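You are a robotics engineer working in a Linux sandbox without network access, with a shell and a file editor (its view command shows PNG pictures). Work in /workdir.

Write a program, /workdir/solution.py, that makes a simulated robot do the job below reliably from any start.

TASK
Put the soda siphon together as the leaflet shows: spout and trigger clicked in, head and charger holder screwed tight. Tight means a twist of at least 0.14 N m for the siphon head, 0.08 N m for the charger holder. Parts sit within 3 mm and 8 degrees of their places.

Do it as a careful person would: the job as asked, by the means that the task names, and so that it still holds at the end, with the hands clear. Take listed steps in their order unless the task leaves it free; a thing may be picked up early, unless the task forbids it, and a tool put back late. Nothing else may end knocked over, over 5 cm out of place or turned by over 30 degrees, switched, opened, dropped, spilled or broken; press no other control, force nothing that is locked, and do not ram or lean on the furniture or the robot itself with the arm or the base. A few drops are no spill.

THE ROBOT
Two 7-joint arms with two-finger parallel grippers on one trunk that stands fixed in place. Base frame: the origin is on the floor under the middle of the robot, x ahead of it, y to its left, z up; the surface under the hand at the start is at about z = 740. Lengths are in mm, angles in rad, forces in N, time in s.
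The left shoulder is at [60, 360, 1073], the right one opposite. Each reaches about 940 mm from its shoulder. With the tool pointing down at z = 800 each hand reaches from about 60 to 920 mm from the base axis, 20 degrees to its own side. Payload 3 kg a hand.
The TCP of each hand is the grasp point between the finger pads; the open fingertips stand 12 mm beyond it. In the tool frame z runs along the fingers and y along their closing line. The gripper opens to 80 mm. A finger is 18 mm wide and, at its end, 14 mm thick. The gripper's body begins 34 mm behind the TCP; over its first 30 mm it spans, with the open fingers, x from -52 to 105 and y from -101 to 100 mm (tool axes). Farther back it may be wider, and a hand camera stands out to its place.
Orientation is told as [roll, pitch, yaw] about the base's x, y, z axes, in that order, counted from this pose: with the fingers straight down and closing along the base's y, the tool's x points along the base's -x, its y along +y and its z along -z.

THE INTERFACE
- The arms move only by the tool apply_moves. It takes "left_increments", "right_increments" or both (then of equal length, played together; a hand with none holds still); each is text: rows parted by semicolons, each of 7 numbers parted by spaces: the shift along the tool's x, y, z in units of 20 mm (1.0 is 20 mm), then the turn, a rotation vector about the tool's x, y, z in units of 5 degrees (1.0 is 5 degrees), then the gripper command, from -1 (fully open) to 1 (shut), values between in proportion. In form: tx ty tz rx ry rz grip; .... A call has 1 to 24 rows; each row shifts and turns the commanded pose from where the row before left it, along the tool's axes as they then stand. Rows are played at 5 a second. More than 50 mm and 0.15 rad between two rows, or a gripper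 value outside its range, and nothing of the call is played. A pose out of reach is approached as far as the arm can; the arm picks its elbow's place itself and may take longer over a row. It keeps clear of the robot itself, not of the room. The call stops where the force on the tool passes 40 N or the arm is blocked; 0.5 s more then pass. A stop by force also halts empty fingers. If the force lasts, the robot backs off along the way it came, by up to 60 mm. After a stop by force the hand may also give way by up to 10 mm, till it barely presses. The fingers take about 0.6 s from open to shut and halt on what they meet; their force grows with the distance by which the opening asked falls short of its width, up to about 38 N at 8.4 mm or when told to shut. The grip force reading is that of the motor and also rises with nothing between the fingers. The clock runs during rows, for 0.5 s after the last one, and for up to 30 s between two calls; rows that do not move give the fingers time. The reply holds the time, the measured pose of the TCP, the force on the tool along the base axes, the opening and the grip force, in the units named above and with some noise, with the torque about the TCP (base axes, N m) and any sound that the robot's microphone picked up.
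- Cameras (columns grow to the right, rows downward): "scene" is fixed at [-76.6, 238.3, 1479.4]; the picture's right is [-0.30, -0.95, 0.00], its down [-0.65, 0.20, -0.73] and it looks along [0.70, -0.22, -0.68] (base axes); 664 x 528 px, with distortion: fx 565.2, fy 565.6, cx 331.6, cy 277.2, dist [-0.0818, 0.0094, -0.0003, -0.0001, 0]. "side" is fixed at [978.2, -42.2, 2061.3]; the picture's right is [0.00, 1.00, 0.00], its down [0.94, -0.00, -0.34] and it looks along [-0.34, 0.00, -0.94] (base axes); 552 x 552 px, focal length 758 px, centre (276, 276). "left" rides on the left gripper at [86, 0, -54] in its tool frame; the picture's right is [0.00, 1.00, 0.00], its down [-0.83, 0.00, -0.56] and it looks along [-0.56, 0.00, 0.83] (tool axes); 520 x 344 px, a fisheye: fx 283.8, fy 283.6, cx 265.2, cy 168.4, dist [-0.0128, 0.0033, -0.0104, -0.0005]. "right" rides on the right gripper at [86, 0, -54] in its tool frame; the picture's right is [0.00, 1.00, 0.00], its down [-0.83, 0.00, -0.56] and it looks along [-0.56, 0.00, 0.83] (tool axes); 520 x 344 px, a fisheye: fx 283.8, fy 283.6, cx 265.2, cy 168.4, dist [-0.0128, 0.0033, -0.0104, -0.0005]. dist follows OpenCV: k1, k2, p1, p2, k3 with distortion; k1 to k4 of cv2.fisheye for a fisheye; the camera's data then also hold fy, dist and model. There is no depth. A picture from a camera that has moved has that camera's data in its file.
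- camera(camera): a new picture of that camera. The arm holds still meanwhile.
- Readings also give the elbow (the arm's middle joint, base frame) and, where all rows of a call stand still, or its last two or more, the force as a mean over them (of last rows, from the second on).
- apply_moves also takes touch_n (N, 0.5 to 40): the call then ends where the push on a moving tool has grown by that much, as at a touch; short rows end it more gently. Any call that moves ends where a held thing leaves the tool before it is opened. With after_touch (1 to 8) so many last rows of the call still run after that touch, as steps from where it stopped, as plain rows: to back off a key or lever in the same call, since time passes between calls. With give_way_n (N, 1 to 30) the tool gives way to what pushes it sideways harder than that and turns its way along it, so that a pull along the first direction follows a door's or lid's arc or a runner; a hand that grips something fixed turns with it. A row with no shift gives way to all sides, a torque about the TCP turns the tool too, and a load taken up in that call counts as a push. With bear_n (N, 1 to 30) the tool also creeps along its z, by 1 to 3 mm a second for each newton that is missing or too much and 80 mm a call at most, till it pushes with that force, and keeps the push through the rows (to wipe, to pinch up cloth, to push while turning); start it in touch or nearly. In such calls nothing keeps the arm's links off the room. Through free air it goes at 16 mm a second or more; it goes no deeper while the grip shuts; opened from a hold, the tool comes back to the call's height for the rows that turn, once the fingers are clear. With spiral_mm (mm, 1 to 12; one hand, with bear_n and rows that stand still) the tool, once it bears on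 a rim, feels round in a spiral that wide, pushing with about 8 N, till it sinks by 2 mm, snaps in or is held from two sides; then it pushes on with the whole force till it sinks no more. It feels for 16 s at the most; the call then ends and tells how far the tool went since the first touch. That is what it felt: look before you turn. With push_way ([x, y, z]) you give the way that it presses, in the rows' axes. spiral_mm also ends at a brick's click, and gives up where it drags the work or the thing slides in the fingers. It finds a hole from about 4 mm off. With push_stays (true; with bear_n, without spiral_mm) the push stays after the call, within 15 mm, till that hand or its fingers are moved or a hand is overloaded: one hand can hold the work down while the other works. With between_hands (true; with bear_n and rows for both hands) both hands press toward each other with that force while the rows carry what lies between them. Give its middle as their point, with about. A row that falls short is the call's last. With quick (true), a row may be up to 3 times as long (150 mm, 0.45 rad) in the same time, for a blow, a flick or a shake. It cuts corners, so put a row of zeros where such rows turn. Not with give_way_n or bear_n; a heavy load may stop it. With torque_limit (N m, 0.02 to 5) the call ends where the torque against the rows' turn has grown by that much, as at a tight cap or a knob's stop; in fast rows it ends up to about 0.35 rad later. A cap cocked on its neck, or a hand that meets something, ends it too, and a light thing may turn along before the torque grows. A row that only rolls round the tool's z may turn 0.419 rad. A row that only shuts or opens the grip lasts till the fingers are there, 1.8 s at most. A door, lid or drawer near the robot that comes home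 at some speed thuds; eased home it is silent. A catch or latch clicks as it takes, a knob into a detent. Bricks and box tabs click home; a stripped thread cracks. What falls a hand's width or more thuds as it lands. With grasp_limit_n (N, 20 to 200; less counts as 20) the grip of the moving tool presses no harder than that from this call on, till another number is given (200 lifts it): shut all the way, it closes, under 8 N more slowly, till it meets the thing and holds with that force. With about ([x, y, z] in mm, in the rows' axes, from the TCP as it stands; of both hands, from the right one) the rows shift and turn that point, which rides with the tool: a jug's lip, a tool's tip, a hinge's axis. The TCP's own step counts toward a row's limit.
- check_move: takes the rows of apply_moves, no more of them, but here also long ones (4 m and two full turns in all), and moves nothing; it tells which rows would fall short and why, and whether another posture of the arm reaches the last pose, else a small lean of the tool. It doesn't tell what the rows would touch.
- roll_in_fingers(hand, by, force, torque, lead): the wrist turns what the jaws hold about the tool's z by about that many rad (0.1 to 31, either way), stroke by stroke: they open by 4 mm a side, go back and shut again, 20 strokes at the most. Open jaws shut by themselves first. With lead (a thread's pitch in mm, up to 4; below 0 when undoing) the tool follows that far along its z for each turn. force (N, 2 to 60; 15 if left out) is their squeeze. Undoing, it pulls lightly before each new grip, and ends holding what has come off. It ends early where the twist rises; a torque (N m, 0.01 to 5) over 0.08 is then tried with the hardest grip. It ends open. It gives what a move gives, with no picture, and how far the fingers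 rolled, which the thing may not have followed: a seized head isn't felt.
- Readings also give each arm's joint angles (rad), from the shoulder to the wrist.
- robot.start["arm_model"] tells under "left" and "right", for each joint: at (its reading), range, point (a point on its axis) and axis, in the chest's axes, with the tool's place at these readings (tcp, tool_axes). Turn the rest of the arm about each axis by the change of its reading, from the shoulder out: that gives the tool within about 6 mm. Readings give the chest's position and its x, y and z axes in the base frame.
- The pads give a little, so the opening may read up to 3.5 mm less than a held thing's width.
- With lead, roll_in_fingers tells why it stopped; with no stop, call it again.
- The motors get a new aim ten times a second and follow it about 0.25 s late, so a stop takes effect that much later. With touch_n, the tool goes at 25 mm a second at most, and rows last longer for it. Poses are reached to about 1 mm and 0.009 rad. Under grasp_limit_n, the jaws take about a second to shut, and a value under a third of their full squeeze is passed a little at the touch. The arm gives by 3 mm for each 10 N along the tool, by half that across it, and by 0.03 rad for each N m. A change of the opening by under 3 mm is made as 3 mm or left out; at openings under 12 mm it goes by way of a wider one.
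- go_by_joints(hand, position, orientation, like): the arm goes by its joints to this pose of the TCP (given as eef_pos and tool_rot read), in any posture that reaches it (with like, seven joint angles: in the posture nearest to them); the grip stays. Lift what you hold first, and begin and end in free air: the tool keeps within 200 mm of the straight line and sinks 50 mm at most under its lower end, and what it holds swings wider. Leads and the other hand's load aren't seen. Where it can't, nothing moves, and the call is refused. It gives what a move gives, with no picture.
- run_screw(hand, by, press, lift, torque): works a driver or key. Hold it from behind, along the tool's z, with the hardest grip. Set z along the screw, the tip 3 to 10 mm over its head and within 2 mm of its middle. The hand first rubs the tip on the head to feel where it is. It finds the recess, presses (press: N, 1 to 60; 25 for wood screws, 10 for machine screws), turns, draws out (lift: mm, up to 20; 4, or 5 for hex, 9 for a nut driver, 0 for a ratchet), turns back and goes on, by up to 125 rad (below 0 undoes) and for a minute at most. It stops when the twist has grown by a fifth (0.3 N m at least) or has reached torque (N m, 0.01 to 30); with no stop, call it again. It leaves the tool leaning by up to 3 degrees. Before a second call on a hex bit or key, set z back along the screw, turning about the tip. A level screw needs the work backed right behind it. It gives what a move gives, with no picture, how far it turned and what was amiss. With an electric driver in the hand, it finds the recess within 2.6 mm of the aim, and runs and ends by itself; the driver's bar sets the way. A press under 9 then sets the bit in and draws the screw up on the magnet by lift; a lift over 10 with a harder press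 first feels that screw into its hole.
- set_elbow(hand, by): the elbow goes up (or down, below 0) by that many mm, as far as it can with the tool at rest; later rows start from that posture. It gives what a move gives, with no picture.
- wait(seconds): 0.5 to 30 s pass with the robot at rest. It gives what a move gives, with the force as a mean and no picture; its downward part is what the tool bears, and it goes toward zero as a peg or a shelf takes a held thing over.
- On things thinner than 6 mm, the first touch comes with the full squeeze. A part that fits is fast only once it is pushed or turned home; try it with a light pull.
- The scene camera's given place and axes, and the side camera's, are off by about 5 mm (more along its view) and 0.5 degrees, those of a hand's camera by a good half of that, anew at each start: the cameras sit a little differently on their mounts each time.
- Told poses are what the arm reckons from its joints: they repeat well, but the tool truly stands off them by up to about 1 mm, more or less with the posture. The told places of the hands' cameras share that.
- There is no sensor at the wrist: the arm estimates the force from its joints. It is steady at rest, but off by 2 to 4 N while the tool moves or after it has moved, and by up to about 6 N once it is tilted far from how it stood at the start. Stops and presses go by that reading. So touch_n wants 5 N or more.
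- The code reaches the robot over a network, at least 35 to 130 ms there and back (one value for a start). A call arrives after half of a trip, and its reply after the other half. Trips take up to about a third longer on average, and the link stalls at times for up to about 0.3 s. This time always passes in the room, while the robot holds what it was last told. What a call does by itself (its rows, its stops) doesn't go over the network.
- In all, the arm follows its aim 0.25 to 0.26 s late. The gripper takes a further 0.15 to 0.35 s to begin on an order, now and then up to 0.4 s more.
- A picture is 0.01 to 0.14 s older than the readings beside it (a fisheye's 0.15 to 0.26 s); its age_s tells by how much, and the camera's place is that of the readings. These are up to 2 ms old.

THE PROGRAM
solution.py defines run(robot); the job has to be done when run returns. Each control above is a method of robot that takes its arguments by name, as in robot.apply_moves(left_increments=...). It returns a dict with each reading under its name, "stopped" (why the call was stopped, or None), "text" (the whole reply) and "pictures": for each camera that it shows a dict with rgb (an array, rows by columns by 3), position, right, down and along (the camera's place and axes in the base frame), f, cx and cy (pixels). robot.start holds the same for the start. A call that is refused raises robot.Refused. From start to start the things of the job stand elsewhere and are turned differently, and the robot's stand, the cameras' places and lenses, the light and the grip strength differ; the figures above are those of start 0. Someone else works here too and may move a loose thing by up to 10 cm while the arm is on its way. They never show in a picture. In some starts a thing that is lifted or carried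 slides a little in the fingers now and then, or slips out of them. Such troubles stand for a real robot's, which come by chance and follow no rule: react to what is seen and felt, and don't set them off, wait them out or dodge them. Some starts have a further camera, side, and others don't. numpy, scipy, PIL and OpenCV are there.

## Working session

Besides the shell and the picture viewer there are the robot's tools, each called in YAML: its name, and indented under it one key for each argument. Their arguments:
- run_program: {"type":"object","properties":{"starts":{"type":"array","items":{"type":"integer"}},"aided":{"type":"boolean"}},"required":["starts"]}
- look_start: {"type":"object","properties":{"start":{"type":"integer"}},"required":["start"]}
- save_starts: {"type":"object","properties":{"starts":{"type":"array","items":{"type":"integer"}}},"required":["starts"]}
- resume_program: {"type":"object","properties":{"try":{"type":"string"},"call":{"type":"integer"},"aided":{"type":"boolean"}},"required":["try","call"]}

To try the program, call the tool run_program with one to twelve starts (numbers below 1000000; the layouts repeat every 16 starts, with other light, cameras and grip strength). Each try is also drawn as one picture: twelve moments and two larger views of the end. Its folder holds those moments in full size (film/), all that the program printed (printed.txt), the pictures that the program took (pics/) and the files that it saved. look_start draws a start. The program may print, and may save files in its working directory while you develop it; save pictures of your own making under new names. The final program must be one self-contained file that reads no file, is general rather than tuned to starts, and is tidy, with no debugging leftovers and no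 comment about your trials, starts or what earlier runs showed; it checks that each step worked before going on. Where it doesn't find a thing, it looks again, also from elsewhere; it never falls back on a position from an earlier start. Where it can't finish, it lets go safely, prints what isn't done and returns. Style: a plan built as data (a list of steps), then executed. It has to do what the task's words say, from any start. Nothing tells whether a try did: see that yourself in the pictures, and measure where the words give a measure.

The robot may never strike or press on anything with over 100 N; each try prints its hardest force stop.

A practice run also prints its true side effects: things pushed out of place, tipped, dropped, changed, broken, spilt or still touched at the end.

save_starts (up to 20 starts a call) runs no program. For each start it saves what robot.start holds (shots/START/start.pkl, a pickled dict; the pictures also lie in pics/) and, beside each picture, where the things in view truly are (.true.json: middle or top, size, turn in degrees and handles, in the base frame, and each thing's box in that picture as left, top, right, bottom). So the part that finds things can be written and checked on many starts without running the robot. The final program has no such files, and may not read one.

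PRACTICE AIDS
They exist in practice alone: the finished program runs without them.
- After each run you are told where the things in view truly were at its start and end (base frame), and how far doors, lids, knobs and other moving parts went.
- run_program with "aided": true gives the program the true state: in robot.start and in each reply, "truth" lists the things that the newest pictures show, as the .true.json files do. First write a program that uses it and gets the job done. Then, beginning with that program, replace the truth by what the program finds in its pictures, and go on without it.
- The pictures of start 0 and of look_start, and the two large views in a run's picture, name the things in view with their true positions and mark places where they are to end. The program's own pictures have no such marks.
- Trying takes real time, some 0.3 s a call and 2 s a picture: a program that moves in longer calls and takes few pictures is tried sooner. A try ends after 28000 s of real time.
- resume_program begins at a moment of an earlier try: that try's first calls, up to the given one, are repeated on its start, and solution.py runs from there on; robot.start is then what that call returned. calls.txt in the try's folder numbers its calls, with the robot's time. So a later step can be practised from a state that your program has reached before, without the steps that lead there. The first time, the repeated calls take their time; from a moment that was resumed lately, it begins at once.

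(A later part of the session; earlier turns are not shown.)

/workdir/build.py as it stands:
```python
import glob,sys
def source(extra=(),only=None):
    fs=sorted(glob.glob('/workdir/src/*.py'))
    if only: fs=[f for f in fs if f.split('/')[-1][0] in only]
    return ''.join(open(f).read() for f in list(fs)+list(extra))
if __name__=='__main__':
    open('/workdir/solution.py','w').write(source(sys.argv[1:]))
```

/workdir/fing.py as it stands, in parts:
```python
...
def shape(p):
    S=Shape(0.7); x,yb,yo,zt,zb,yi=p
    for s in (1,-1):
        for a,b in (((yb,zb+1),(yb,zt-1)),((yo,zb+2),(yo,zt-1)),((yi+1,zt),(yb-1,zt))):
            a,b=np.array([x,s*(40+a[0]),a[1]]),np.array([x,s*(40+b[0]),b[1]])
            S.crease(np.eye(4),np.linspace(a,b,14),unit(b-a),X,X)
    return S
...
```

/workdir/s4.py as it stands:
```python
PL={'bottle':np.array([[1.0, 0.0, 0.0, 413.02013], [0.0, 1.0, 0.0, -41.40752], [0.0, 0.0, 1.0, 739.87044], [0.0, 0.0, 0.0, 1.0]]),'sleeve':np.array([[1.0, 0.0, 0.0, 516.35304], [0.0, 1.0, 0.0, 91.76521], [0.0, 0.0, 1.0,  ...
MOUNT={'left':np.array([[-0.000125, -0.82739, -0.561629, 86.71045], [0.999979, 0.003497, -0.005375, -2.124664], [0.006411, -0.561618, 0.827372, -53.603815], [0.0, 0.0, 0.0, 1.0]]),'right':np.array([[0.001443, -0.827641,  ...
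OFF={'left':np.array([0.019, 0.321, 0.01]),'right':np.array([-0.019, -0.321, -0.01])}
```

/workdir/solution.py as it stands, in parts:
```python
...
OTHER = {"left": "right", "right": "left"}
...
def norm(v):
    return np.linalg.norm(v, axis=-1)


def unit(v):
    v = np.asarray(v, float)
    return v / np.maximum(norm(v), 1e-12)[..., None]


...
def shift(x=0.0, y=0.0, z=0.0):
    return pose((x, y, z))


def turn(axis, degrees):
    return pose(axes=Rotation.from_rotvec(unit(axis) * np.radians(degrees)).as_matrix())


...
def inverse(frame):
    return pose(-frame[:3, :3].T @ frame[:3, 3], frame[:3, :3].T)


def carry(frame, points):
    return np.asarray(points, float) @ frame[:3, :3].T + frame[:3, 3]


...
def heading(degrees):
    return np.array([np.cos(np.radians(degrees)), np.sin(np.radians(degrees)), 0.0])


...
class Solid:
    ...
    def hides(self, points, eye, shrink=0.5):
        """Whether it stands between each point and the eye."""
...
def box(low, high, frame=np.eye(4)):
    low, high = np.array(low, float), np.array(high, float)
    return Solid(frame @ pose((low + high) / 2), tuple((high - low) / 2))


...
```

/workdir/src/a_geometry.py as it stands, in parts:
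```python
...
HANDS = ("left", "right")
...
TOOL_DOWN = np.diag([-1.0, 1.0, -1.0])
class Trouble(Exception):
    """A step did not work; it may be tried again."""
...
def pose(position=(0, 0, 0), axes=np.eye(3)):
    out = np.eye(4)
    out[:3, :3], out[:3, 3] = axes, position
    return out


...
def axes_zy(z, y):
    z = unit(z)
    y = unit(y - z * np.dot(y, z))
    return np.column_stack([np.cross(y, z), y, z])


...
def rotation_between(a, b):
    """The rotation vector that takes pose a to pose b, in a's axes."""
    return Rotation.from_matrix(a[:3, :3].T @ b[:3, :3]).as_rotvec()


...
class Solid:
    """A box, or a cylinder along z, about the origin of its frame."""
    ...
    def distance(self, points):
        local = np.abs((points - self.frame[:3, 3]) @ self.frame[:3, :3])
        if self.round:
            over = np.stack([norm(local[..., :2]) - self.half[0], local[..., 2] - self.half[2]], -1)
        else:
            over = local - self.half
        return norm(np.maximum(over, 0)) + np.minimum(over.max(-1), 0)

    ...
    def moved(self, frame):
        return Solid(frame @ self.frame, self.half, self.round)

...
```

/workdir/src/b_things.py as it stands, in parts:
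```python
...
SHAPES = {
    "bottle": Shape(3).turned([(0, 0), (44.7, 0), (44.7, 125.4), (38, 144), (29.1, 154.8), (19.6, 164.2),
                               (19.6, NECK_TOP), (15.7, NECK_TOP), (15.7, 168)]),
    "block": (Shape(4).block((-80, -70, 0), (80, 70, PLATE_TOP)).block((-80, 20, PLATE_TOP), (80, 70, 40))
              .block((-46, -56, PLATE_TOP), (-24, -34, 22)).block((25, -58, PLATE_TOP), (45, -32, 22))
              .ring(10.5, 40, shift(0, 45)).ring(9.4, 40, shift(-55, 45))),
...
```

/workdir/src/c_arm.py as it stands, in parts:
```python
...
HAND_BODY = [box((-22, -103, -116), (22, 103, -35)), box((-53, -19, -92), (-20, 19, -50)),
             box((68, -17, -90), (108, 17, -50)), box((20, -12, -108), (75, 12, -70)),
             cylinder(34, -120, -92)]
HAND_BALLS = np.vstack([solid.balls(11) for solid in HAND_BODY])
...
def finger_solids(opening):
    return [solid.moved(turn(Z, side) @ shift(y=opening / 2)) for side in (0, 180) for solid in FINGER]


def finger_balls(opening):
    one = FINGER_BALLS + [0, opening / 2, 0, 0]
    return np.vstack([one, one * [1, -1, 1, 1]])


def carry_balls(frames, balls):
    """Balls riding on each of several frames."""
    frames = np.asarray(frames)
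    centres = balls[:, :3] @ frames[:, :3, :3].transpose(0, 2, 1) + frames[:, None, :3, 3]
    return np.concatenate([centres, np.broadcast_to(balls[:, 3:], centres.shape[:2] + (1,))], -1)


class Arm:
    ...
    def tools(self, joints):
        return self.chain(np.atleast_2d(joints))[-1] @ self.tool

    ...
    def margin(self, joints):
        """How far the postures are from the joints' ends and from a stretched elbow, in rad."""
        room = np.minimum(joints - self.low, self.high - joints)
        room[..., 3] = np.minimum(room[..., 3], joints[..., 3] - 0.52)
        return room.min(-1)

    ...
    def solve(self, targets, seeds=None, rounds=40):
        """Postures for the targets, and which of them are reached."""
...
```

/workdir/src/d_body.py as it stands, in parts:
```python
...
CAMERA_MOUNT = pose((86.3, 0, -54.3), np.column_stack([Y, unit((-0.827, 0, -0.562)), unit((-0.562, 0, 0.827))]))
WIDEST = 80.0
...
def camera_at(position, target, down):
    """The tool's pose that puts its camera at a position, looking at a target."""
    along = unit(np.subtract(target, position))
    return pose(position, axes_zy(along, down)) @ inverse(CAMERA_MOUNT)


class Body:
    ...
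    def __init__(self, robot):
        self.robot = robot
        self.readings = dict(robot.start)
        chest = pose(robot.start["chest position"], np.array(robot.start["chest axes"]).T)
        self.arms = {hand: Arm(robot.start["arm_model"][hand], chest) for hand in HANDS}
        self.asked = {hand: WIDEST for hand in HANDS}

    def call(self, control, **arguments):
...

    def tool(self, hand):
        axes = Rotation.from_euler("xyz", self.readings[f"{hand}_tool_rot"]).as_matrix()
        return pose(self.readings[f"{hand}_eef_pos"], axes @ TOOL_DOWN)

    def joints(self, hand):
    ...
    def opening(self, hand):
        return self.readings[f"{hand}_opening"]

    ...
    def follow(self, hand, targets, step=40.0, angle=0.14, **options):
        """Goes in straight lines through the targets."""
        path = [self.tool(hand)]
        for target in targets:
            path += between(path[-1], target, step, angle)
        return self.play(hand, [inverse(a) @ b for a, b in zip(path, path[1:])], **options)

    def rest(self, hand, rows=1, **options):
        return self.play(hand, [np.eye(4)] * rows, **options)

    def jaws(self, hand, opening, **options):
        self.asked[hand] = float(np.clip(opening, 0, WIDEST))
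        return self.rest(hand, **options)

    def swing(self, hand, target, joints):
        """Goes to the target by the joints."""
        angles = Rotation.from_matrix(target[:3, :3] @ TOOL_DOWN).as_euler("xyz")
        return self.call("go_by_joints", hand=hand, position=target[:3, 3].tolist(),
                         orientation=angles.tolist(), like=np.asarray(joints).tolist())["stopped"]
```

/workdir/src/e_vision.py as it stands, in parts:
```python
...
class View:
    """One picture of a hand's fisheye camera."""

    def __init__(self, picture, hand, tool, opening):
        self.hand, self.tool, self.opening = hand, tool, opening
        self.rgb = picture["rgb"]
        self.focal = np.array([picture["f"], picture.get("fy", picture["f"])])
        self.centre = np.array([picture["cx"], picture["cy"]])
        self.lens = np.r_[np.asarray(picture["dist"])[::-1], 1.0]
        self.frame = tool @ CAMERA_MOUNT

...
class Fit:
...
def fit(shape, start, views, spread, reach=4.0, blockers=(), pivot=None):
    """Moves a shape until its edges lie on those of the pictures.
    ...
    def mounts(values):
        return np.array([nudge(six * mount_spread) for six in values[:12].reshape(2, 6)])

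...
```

```bash
cd /workdir && cat > src/g_pilot.py <<'E'


# ---------------------------------------------------------------- what stands where, and ways round it

FAR = 40.0
HEADROOM = 335.0


@dataclass
class Scene:
    table: float
    places: dict = field(default_factory=dict)
    clutter: list = field(default_factory=list)

    def solids(self, without=()):
        return self.clutter + [solid.moved(place) for name, place in self.places.items() if name not in without
                               for solid in SHAPES[name].hull]


@dataclass
class Load:
    """A part in a hand, and its pose in the tool's frame."""
    name: str
    seat: np.ndarray


@dataclass
class Route:
    """Poses from free air down to a goal, with the posture at the first."""
    hand: str
    poses: np.ndarray
    joints: np.ndarray
    index: int
    merit: float


def gap_to(solids, balls):
    """The room between some solids and each set of balls, up to FAR."""
    flat = balls.reshape(-1, 4)
    gaps = np.full(len(flat), FAR)
    x, y, z, radius = np.ascontiguousarray(flat.T)
    for solid in solids:
        middle, extent = solid.frame[:3, 3], np.abs(solid.frame[:3, :3]) @ solid.half + FAR
        near = np.flatnonzero(z - radius < middle[2] + extent[2])
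        near = near[(np.abs(x[near] - middle[0]) - radius[near] < extent[0])
                    & (np.abs(y[near] - middle[1]) - radius[near] < extent[1])]
        gaps[near] = np.minimum(gaps[near], solid.distance(flat[near, :3]) - radius[near])
    return gaps.reshape(len(balls), -1).min(1)


def ball_solids(balls):
    return [Solid(pose(ball[:3]), (ball[3],) * 3, True) for ball in balls]


def raised(frames, height):
    frames = np.array(frames)
    frames[..., 2, 3] += height
    return frames


class Pilot:
    """Plans and makes the arms' ways through free air."""

    def __init__(self, body, scene):
        self.body, self.scene = body, scene
        self.loads = dict.fromkeys(HANDS)
        self.parked = dict.fromkeys(HANDS, False)

    def held_place(self, hand):
        return self.body.tool(hand) @ self.loads[hand].seat

    def rider(self, opening, load=None):
        """Balls round a hand and its load; those of the body keep some more distance."""
        balls = [HAND_BALLS + [0, 0, 0, 3], finger_balls(opening)]
        if load:
            balls.append(carry_balls([load.seat], SHAPES[load.name].balls)[0])
        return np.vstack(balls)

    def hand_solids(self, hand, tool=None):
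        tool = self.body.tool(hand) if tool is None else tool
        return [solid.moved(tool) for solid in HAND_BODY + finger_solids(self.body.opening(hand))]

    def arm_solids(self, hand):
        """A whole arm as it stands."""
        load = self.loads[hand]
        held = [solid.moved(self.held_place(hand)) for solid in SHAPES[load.name].hull] if load else []
        return self.hand_solids(hand) + held + ball_solids(self.body.arms[hand].balls(self.body.joints(hand))[0])

    def aloft(self, tools, balls):
        """The poses raised until all that rides on them is above everything on the table."""
        lowest = (tools[:, 2, :3] @ balls[:, :3].T - balls[:, 3]).min(1) + tools[:, 2, 3]
        return raised(tools, np.maximum(self.scene.table + HEADROOM - lowest, 0))

    def routes(self, hand, ways, balls, solids, costs=0.0, least=1.0, high_balls=None):
        """The usable ones of some ways (each a few poses), best first; each starts in free air."""
        ways, arm = np.asarray(ways), self.body.arms[hand]
        ways = np.concatenate([self.aloft(ways[:, 0], balls if high_balls is None else high_balls)[:, None], ways], 1)
        costs = np.broadcast_to(costs, len(ways))
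        gaps = np.full(len(ways), FAR)
        margins = np.full(len(ways), 1.0)
        joints, ok = arm.solve(ways[:, -1])
        left = np.flatnonzero(ok & (arm.margin(joints) > 0.03))
        for stage in range(ways.shape[1] - 1, -1, -1):
            if len(left) == 0:
                return []
            here, before = ways[left, stage], ways[left, max(stage - 1, 0)]
            joints[left], ok = arm.solve(here, joints[left])
            margins[left] = np.where(ok, np.minimum(margins[left], arm.margin(joints[left])), -1)
            links = arm.balls(joints[left]) + [0, 0, 0, 8]
            room = np.minimum(gap_to(solids, links), (links[..., 2] - links[..., 3]).min(1) - self.scene.table)
            for share in (0, 0.12, 0.3, 0.6) if stage else (0,):
                riding = carry_balls(here, balls)
                riding[..., :3] += share * (before - here)[:, None, :3, 3]
                room = np.minimum(room, gap_to(solids, riding))
                room[(riding[..., 2] - riding[..., 3]).min(1) < self.scene.table + 0.5] = -1
            gaps[left] = np.minimum(gaps[left], room)
            left = left[(gaps[left] > least) & (margins[left] > 0.03)]
        merit = 2 * np.log(np.clip(gaps, 0.1, 15)) + 2 * np.log(np.clip(margins, 0.01, 0.4)) - costs
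        return [Route(hand, ways[k], joints[k], k, merit[k]) for k in sorted(left, key=lambda k: -merit[k])]

    def move(self, hand, targets, step=40.0, **options):
        self.parked[hand] = False
        stopped = self.body.follow(hand, targets, step, **options)
        if stopped:
            raise Trouble(f"the {hand} hand was stopped: {stopped}")

    def rise(self, hand):
        here = self.body.tool(hand)
        high = self.aloft(here[None], self.rider(self.body.opening(hand), self.loads[hand]))[0]
        if high[2, 3] > here[2, 3] + 5:
            self.move(hand, [high])

    def swing(self, hand, target, joints):
        self.rise(hand)
        self.parked[hand] = False
        stopped = self.body.swing(hand, target, joints)
        if stopped:
            raise Trouble(f"the {hand} arm was stopped: {stopped}")

    def park(self, hand):
        if not self.parked[hand]:
            arm = self.body.arms[hand]
            target = pose(arm.shoulder + [240, np.sign(arm.shoulder[1]) * 160, 180], TOOL_DOWN)
            self.swing(hand, target, arm.solve([target])[0][0])
            self.parked[hand] = True

    def enter(self, route, stages=1):
        """Swings to the route's start and goes down its first stages."""
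        self.swing(route.hand, route.poses[0], route.joints)
        self.move(route.hand, route.poses[1:1 + stages])
E
python3 - <<'E'
import re
s=open('/workdir/src/d_body.py').read()
s=s.replace('''        self.asked = {hand: WIDEST for hand in HANDS}
''','''        self.asked = dict.fromkeys(HANDS, WIDEST)
        self.mounts = dict.fromkeys(HANDS, CAMERA_MOUNT)
        self.offsets = dict.fromkeys(HANDS, np.zeros(3))
''')
s=s.replace('''return pose(self.readings[f"{hand}_eef_pos"], axes @ TOOL_DOWN)''','''return pose(self.readings[f"{hand}_eef_pos"] + self.offsets[hand], axes @ TOOL_DOWN)''')
s=s.replace('''position=target[:3, 3].tolist(),''','''position=(target[:3, 3] - self.offsets[hand]).tolist(),''')
open('/workdir/src/d_body.py','w').write(s)
E
python3 -c "
import pickle,numpy as np
D=pickle.load(open('runs/007_start4/data.pkl','rb'))
for d in D[:14:2]: print(d['hand'],d['tool'][:3,3],d['pic']['position'],d['pic']['along'],d['pic']['down'],d['pic']['age_s'], d['pic'].keys())
"
```

```text
left [ 519.6   92.8 1079.5] [ 433.4   91.6 1133.9] [ 0.5643  0.002  -0.8255] [0.8255 0.0015 0.5643] 0.239 dict_keys(['position', 'right', 'down', 'along', 'f', 'cx', 'cy', 'fy', 'dist', 'model', 'age_s', 'rgb'])
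left [ 519.9   91.3 1079.8] [ 543.9  132.  1170.2] [-0.0389 -0.0681 -0.9969] [-0.4974 -0.864   0.0784] 0.24 dict_keys(['position', 'right', 'down', 'along', 'f', 'cx', 'cy', 'fy', 'dist', 'model', 'age_s', 'rgb'])
left [ 520.6   91.1 1079.4] [ 493.3   42.7 1165.5] [ 0.0779  0.1376 -0.9874] [0.4946 0.8546 0.158 ] 0.242 dict_keys(['position', 'right', 'down', 'along', 'f', 'cx', 'cy', 'fy', 'dist', 'model', 'age_s', 'rgb'])
left [ 520.    91.2 1079.7] [ 520.   181.1 1126.6] [-0.0047 -0.6327 -0.7743] [ 0.0047 -0.7743  0.6327] 0.213 dict_keys(['position', 'right', 'down', 'along', 'f', 'cx', 'cy', 'fy', 'dist', 'model', 'age_s', 'rgb'])
left [ 370.5   91.6 1079.4] [ 412.2   90.3 1172.8] [-7.8e-03  5.0e-04 -1.0e+00] [-1.      0.0033  0.0078] 0.231 dict_keys(['position', 'right', 'down', 'along', 'f', 'cx', 'cy', 'fy', 'dist', 'model', 'age_s', 'rgb'])
right [ 520.8  -29.2 1079.7] [ 493.    18.9 1165.2] [ 0.0766 -0.1409 -0.987 ] [ 0.4942 -0.8544  0.1603] 0.23 dict_keys(['position', 'right', 'down', 'along', 'f', 'cx', 'cy', 'fy', 'dist', 'model', 'age_s', 'rgb'])
right [ 519.8  -28.  1079.8] [ 492.1  -76.1 1165.3] [ 0.0801  0.1398 -0.9869] [0.4934 0.8548 0.1612] 0.225 dict_keys(['position', 'right', 'down', 'along', 'f', 'cx', 'cy', 'fy', 'dist', 'model', 'age_s', 'rgb'])
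```

```bash
cd /workdir && python3 -c "
from dev import *
for f in ('007_start4','007_start11','006_start0'):
  D=pickle.load(open(f'runs/{f}/data.pkl','rb'))
  for h in HANDS:
    o=np.array([d['pic']['position']-(pose(d['tool'][:3,3],axes_zy(d['pic']['along'],d['pic']['down'])@CAMERA_MOUNT[:3,:3].T)@CAMERA_MOUNT)[:3,3] for d in D if d['hand']==h])
    r=np.array([rotation_between(d['tool'],pose(axes=axes_zy(d['pic']['along'],d['pic']['down'])@CAMERA_MOUNT[:3,:3].T)) for d in D if d['hand']==h])*1000
    print(f,h,o.mean(0),o.std(0),r.mean(0),r.std(0))
"
```

```text
007_start4 left [ 0.14 -0.9   0.35] [0.19 0.2  0.15] [ 0.12 -0.4   0.95] [1.09 0.9  0.65]
007_start4 right [-0.32  0.14 -0.08] [0.13 0.16 0.17] [-0.27 -0.28  0.94] [0.95 0.92 0.54]
007_start11 left [-1.2   0.34  0.52] [0.22 0.2  0.16] [-0.17 -0.2   0.76] [0.8  0.67 0.58]
007_start11 right [ 0.41  0.25 -0.11] [0.17 0.2  0.16] [ 0.09 -0.49  0.66] [1.   0.83 0.56]
006_start0 left [ 0.03 -0.91  0.43] [0.14 0.1  0.19] [-0.75 -0.   -0.4 ] [0.71 0.82 0.58]
006_start0 right [-0.25  0.39 -0.08] [0.14 0.12 0.13] [-0.81 -0.51 -0.55] [0.84 0.66 0.41]
```

```bash
cd /workdir && python3 - <<'E'
s=open('/workdir/src/d_body.py').read()
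s=s.replace('''        self.offsets = dict.fromkeys(HANDS, np.zeros(3))
''','''        self.offsets = dict.fromkeys(HANDS, np.zeros(3))
        self.errors = dict.fromkeys(HANDS, (np.zeros(3), np.eye(3)))
''')
s=s.replace('''    def tool(self, hand):
        axes = Rotation.from_euler("xyz", self.readings[f"{hand}_tool_rot"]).as_matrix()
        return pose(self.readings[f"{hand}_eef_pos"] + self.offsets[hand], axes @ TOOL_DOWN)
''','''    def told(self, hand):
        axes = Rotation.from_euler("xyz", self.readings[f"{hand}_tool_rot"]).as_matrix()
        return pose(self.readings[f"{hand}_eef_pos"], axes @ TOOL_DOWN)

    def tool(self, hand):
        told, (way, spin) = self.told(hand), self.errors[hand]
        return pose(told[:3, 3] + way + self.offsets[hand], spin @ told[:3, :3])

    def look(self, hand):
        """Takes a picture; the camera's place also tells the tool's pose more finely than the readings."""
        self.call("wait", seconds=0.5)
        picture = self.call("camera", camera=hand)["pictures"][hand]
        tool = pose(picture["position"], axes_zy(picture["along"], picture["down"])) @ inverse(CAMERA_MOUNT)
        told = self.told(hand)
        self.errors[hand] = (tool[:3, 3] - told[:3, 3], tool[:3, :3] @ told[:3, :3].T)
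        return View(picture, hand, self.tool(hand), self.opening(hand), self.mounts[hand])
''')
s=s.replace('''position=(target[:3, 3] - self.offsets[hand]).tolist(),''','''position=(target[:3, 3] - self.offsets[hand]).tolist(),''')
open('/workdir/src/d_body.py','w').write(s)
s=open('/workdir/src/e_vision.py').read()
s=s.replace("def __init__(self, picture, hand, tool, opening):","def __init__(self, picture, hand, tool, opening, mount=CAMERA_MOUNT):").replace("self.frame = tool @ CAMERA_MOUNT","self.frame = tool @ mount")
open('/workdir/src/e_vision.py','w').write(s)
E
cat > exp.py <<'E'

import pickle,time
np.set_printoptions(precision=2,suppress=True,linewidth=200)
class Dev(Body):
    n=0; data=[]; tag=''
    def call(self,control,**a):
        self.n+=1
        r=super().call(control,**a)
        if control=='camera': self.pic=r
        elif control!='wait' or a['seconds']!=0.5:
            hs=[h for h in HANDS if f'{h}_increments' in a or a.get('hand')==h] or HANDS
            opt={k:v for k,v in a.items() if 'incre' not in k and k not in('like','position','orientation','hand')}
            for h in hs:
                print(self.n,round(r['clock']),control[:5],opt or '',h[0],'p',self.tool(h)[:3,3].round(1),'r',np.degrees(r[h+'_tool_rot']).round(1),'F',r[h+'_ft_force'],'M',r[h+'_moment'],'op',r[h+'_opening'],r[h+'_finger_force'],'q7',round(r[h+'_joint angles'][6],2),'STOP' if r['stopped'] else '',r['stopped'] or '')
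            known=('clock','chest','left_','right_')
            for line in r['text'].split('\n'):
                if line.strip() and not line.startswith(known): print('     |',line[:300])
        return r
    def look(self,h):
        v=super().look(h); r=self.pic
        self.data.append(dict(hand=h,tag=self.tag,n=self.n,pic=r['pictures'][h],tool=v.tool,frame=v.frame,opening=v.opening,truth=r.get('truth')))
        v.n=self.n
        for t in r.get('truth') or []:
            if t['name']!='leaflet' and t['centre'][2]>815 and ('bottle' not in t['name'] or t['tilt'] or (t['centre'],t['yaw'])!=getattr(self,'bt',0)) and not ('tube' in t['name'] and t['centre'][2]==839): print('     T',t['name'],t['centre'],t['yaw'],t['tilt'],t['foot_top_z'])
            if 'bottle' in t['name']: self.bt=(t['centre'],t['yaw'])
        return v
def down(p,yaw=0): return pose(p)@turn(Z,yaw)@pose(axes=TOOL_DOWN)
def leaflet_solids(c,yaw):
    F=pose(c)@turn(Z,yaw); a=np.degrees(np.arctan2(265,150))
    return [box((-210,0,-3),(210,305,3),F@shift(0,-96,-133)@turn(X,a)),box((-210,55,-133),(210,97,133),F)]
def setup4(robot):
    b=Dev(robot); b.mounts=MOUNT; b.offsets={'left':OFF['left']-[0.14,-0.9,0.35],'right':OFF['right']-[-0.32,0.14,-0.08]}
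    sc=Scene(740.2,dict(PL),leaflet_solids([716,-207,873],-177)+leaflet_solids([500,-441,873],0))
    return b,sc,Pilot(b,sc)
E
cat > e1.py <<'E'

DOWN=pose(axes=TOOL_DOWN)
def round_grips(z,yaws=range(0,360,15)): return [shift(z=z)@turn(Z,a)@DOWN for a in yaws]
def pick(b,sc,p,h,n,grips,op,spread=(3,3,0.3,0,0,0),**o):
    p.park(OTHER[h]); b.tag=n+' pick'
    T=np.array([sc.places[n]@g for g in grips])
    t=time.time(); R=p.routes(h,np.stack([T@shift(z=-65),T],1),p.rider(op),sc.solids([n])); print('routes',len(R),round(time.time()-t,2),R[0].index,R[0].merit)
    r=R[0]; b.asked[h]=80; p.enter(r); v=b.look(h)
    f=fit(SHAPES[n],sc.places[n],[v],spread,5); print('fit',n,round(f.score,2),(f.place-sc.places[n])[:3,3]); 
    T=f.place@grips[r.index]; b.jaws(h,op); p.move(h,[T@shift(z=-15)]); p.move(h,[T],8); b.jaws(h,0,**o); b.rest(h,2)
    seat=inverse(grips[r.index]); p.loads[h]=Load(n,seat); del sc.places[n]
    p.move(h,[raised(T,40)],15); 
def observer(b,sc,p,h,point,tools,blockers):
    o=OTHER[h]; C=[]; cost=[]
    ty=tools[0][:3,1]
    for d in (190,230,280):
        for el in (12,25):
            for az in range(0,360,15):
                s=heading(az)*np.cos(np.radians(el))-Z*np.sin(np.radians(el))
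                eye=point-d*s
                if any(k.hides(np.array([point]),eye)[0] for k in blockers): continue
                C.append(camera_at(eye,point,Z)); cost.append(d/40+3*(1-abs(s@ty)))
    sol=sc.solids()+[Solid(k.frame,tuple(np.add(k.half,15)),k.round) for k in p.arm_solids(h)+[k for T in tools for k in p.hand_solids(h,T)]]
    C=np.array(C); back=C.copy(); back[:,:3,3]+=unit((C[:,:3,3]-point)*[1,1,0])*60
    t=time.time(); R=p.routes(o,np.stack([back,C],1),p.rider(80),sol,np.array(cost)); print('observer',len(R),round(time.time()-t,2),R[0].poses[-1][:3,3],cost[R[0].index])
    p.enter(R[0],2); return R[0]
def bring(b,sc,p,h,goals,gap,target):
    L=p.loads[h]; T=np.array([g@inverse(L.seat) for g in goals])
    R=p.routes(h,np.stack([raised(T,gap),T],1),p.rider(b.opening(h)+10),sc.solids(['bottle','sleeve','seal'] + (['tube','head'] if L.name not in('sleeve','seal') else [])),high_balls=p.rider(40,L)); print('bring',len(R),R[0].index)
    p.enter(R[0]); return R[0]
def align(b,sc,p,h,target,socket,gap,spin=True,tspread=(1.5,1.5,0.5,0,0,0)):
    L=p.loads[h]; b.tag=L.name+' align'
    for i in range(3):
        vs=[b.look(h),b.look(OTHER[h])]; T=b.tool(h)
        hs=p.hand_solids(h); pl=T@L.seat
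        f=fit(SHAPES[L.name],pl,vs,(2,0.5,2,1,4,1),4,hs,pivot=T)
        g=fit(SHAPES[target],sc.places[target],vs,tspread,3,hs+[s.moved(f.place) for s in SHAPES[L.name].core],pivot=sc.places[target])
        b.data[-1]['fits']=b.data[-2]['fits']=[(L.name,f.place),(target,g.place)]
        d=inverse(T)@f.place@inverse(L.seat)
        print('held',round(f.score,2),round(f.seen),d[:3,3],np.degrees(rotation_between(np.eye(4),d)),'target',round(g.score,2),(g.place-sc.places[target])[:3,3],np.degrees(rotation_between(sc.places[target],g.place)))
        L.seat=inverse(T)@f.place; sc.places[target]=g.place
        goal=g.place@socket
        if spin: goal=pose(goal[:3,3],axes_zy(goal[:3,2],f.place[:3,1]))
        want=raised(goal,gap); e=(want-f.place)[:3,3]; a=np.degrees(rotation_between(f.place,want)); print('err',e,a)
        p.move(h,[want@inverse(L.seat)])
        if norm(e[:2])<0.4 and norm(a)<1: break
    return goal
def sink(b,h,depth,step,**o):
    T=b.tool(h); return b.follow(h,[raised(T,-depth)],step,**o)
def leave(p,r):
    p.move(r.hand,[r.poses[1]]); p.park(r.hand)
def run(robot):
    b,sc,p=setup4(robot); h='left'; o='right'
    try:
        spins=lambda G:[G@turn(Z,a) for a in range(0,360,15)]
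        neck=lambda: carry(sc.places['bottle'],(0,0,185))
        # sleeve
        pick(b,sc,p,h,'sleeve',round_grips(63-5+12),50,grasp_limit_n=20)
        r=bring(b,sc,p,h,spins(sc.places['bottle']@shift(z=180-63+6)),64,'bottle')
        ob=observer(b,sc,p,h,neck(),r.poses[1:],sc.solids(['bottle']))
        align(b,sc,p,h,'bottle',shift(z=180),7)
        sink(b,h,7+63-6,5,touch_n=6); b.look(o); b.jaws(h,45); p.loads[h]=None; sink(b,h,-60,40); b.jaws(h,80); b.tag='sleeve done'; b.look(h); leave(p,ob)
        # seal
        pick(b,sc,p,h,'seal',round_grips(4+12),50,grasp_limit_n=20)
        r=bring(b,sc,p,h,spins(sc.places['bottle']@shift(z=177)),10,'bottle')
        ob=observer(b,sc,p,h,neck(),r.poses[1:],sc.solids(['bottle']))
        align(b,sc,p,h,'bottle',shift(z=180),7)
        sink(b,h,7+3.5,2,touch_n=8); b.rest(h,3); b.look(o); b.jaws(h,45); p.loads[h]=None; sink(b,h,-15,40); b.look(o); b.jaws(h,0); sink(b,h,25,2,touch_n=15); b.rest(h,3); b.look(o)
        sink(b,h,-60,40); b.jaws(h,80); b.tag='seal done'; b.look(h); leave(p,ob)
        # tube
        pick(b,sc,p,h,'tube',round_grips(179),40,spread=(2,2,0.3,1,1,0),grasp_limit_n=200)
        r=bring(b,sc,p,h,spins(sc.places['bottle']@shift(z=180-168.5)),175.5,'bottle')
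        ob=observer(b,sc,p,h,neck(),r.poses[1:],sc.solids(['bottle']))
        align(b,sc,p,h,'bottle',shift(z=180),7)
        sink(b,h,22,3,touch_n=6); sink(b,h,158,20,touch_n=12); b.rest(h,3); b.look(o); b.jaws(h,40); p.loads[h]=None; sink(b,h,-60,40); b.jaws(h,80); b.tag='tube done'; b.look(o); leave(p,ob); p.rise(h)
    finally:
        pickle.dump(b.data,open('data.pkl','wb'))
E
python3 build.py s4.py exp.py e1.py && python3 -m pyflakes solution.py 2>&1 | head
```

```text
python3.13: No module named pyflakes
```

run_program:
  starts: [4]
  aided: true

```text
start 4: the program ran to its end; ended at 146 s after 138 calls; force stops 0; side effects: none; picture: runs/008_start4/film.png
truly, at the start (base frame, mm): siphon bottle middle [413.0, -42.0, 830.0], turned -35.0 degrees; white filler sleeve middle [516.0, 91.0, 771.0], turned 86.0 degrees; orange seal middle [299.0, 49.0, 744.0], turned 80.0 degrees; dip tube middle [609.0, 35.0, 839.0], turned 178.0 degrees; soda charger middle [815.0, 106.0, 772.0], turned 34.0 degrees; siphon head middle [406.0, 98.0, 768.0], turned 180.0 degrees; steel spout middle [571.0, 134.0, 746.0], turned 84.0 degrees; red trigger middle [654.0, -41.0, 747.0], turned 61.0 degrees; charger holder middle [252.0, 120.0, 755.0], turned 22.0 degrees; leaflet middle [716.0, -207.0, 873.0], turned -177.0 degrees; leaflet middle [500.0, -441.0, 873.0], turned 0.0 degrees; drying block middle [666.0, 78.0, 760.0], turned 178.0 degrees
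truly, at the end (base frame, mm): siphon bottle middle [413.0, -42.0, 830.0], turned -35.0 degrees; white filler sleeve middle [430.0, -102.0, 771.0], turned -54.0 degrees; orange seal middle [413.0, -42.0, 915.0], turned 75.0 degrees; dip tube middle [408.0, -178.0, 747.0], turned 34.0 degrees; soda charger middle [815.0, 106.0, 772.0], turned 34.0 degrees; siphon head middle [406.0, 98.0, 768.0], turned 180.0 degrees; steel spout middle [571.0, 134.0, 746.0], turned 84.0 degrees; red trigger middle [654.0, -41.0, 747.0], turned 61.0 degrees; charger holder middle [252.0, 120.0, 755.0], turned 22.0 degrees
07, 0.07] op 17.1 24.0 q7 0.85 STOP stopped in row 3 (left hand): the force on the tool changed by as much as was asked; the commanded pose now lies on the row's line, as far along as the tool got
     | left joints allow a turn about the tool's z of: [4.363, -1.222]
     | stopped in row 3 (left hand): the force on the tool changed by as much as was asked; the commanded pose now lies on the row's line, as far along as the tool got
127 136 apply {'touch_n': 12} l p [ 414.2  -37.4 1098.1] r [ 1.2 -1.   0. ] F [-0.1, 0.9, 0.5] M [-0.09, -0.07, -0.04] op 17.1 24.1 q7 0.85 STOP stopped in row 1 (left hand): the force on the tool changed by as much as was asked; the commanded pose now lies on the row's line, as far along as the tool got
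     | left joints allow a turn about the tool's z of: [4.363, -1.222]
     | stopped in row 1 (left hand): the force on the tool changed by as much as was asked; the commanded pose now lies on the row's line, as far along as the tool got
128 137 apply  l p [ 413.3  -36.9 1098.1] r [ 1.1 -1.   0. ] F [1.4, 1.4, -0.4] M [-0.17, 0.02, -0.02] op 17.1 24.0 q7 0.85  
     | left joints allow a turn about the tool's z of: [4.363, -1.222]
     T orange seal [413.0, -42.0, 915.0] 75.0 0 [911.0, 920.0]
     T dip tube [413.0, -34.0, 1011.0] 177.0 2 [920.0, 1102.0]
131 139 apply  l p [ 413.4  -37.  1097. ] r [ 1.2 -1.   0. ] F [0.6, 1.2, -1.1] M [-0.05, 0.08, 0.05] op 40.2 0.1 q7 0.85  
     | left joints allow a turn about the tool's z of: [4.363, -1.222]
132 140 apply  l p [ 414.1  -37.1 1157.6] r [ 1.1 -1.   0. ] F [-0.3, 0.7, -1.4] M [-0.12, -0.07, -0.15] op 40.2 0.1 q7 0.84  
     | left joints allow a turn about the tool's z of: [4.363, -1.222]
133 141 apply  l p [ 413.4  -36.6 1157.6] r [ 1.1 -1.   0. ] F [0.0, 0.6, -0.5] M [-0.11, -0.18, -0.14] op 80.0 0.1 q7 0.84  
     | left joints allow a turn about the tool's z of: [4.363, -1.222]
     | heard: thud
     T orange seal [413.0, -42.0, 915.0] 75.0 0 [911.0, 920.0]
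136 143 apply  r p [ 412.2 -248.1 1039.5] r [ -0.1 -31.   89.9] F [3.6, 2.9, 0.6] M [-0.41, 0.33, 0.08] op 80.0 0.2 q7 -1.81  
     | right joints allow a turn about the tool's z of: [4.189, -2.967]
137 144 apply  r p [ 412.2 -248.6 1089. ] r [  0.1 -30.7  89.7] F [2.9, -0.2, 0.5] M [-0.12, 0.26, -0.03] op 80.0 0.1 q7 -1.72  
     | right joints allow a turn about the tool's z of: [4.189, -3.142]
138 146 go_by  r p [ 300.  -519.8 1253. ] r [ 0.  -0.3  0. ] F [1.2, 2.9, 0.0] M [-0.3, 0.22, -0.03] op 80.0 0.0 q7 -0.58
```

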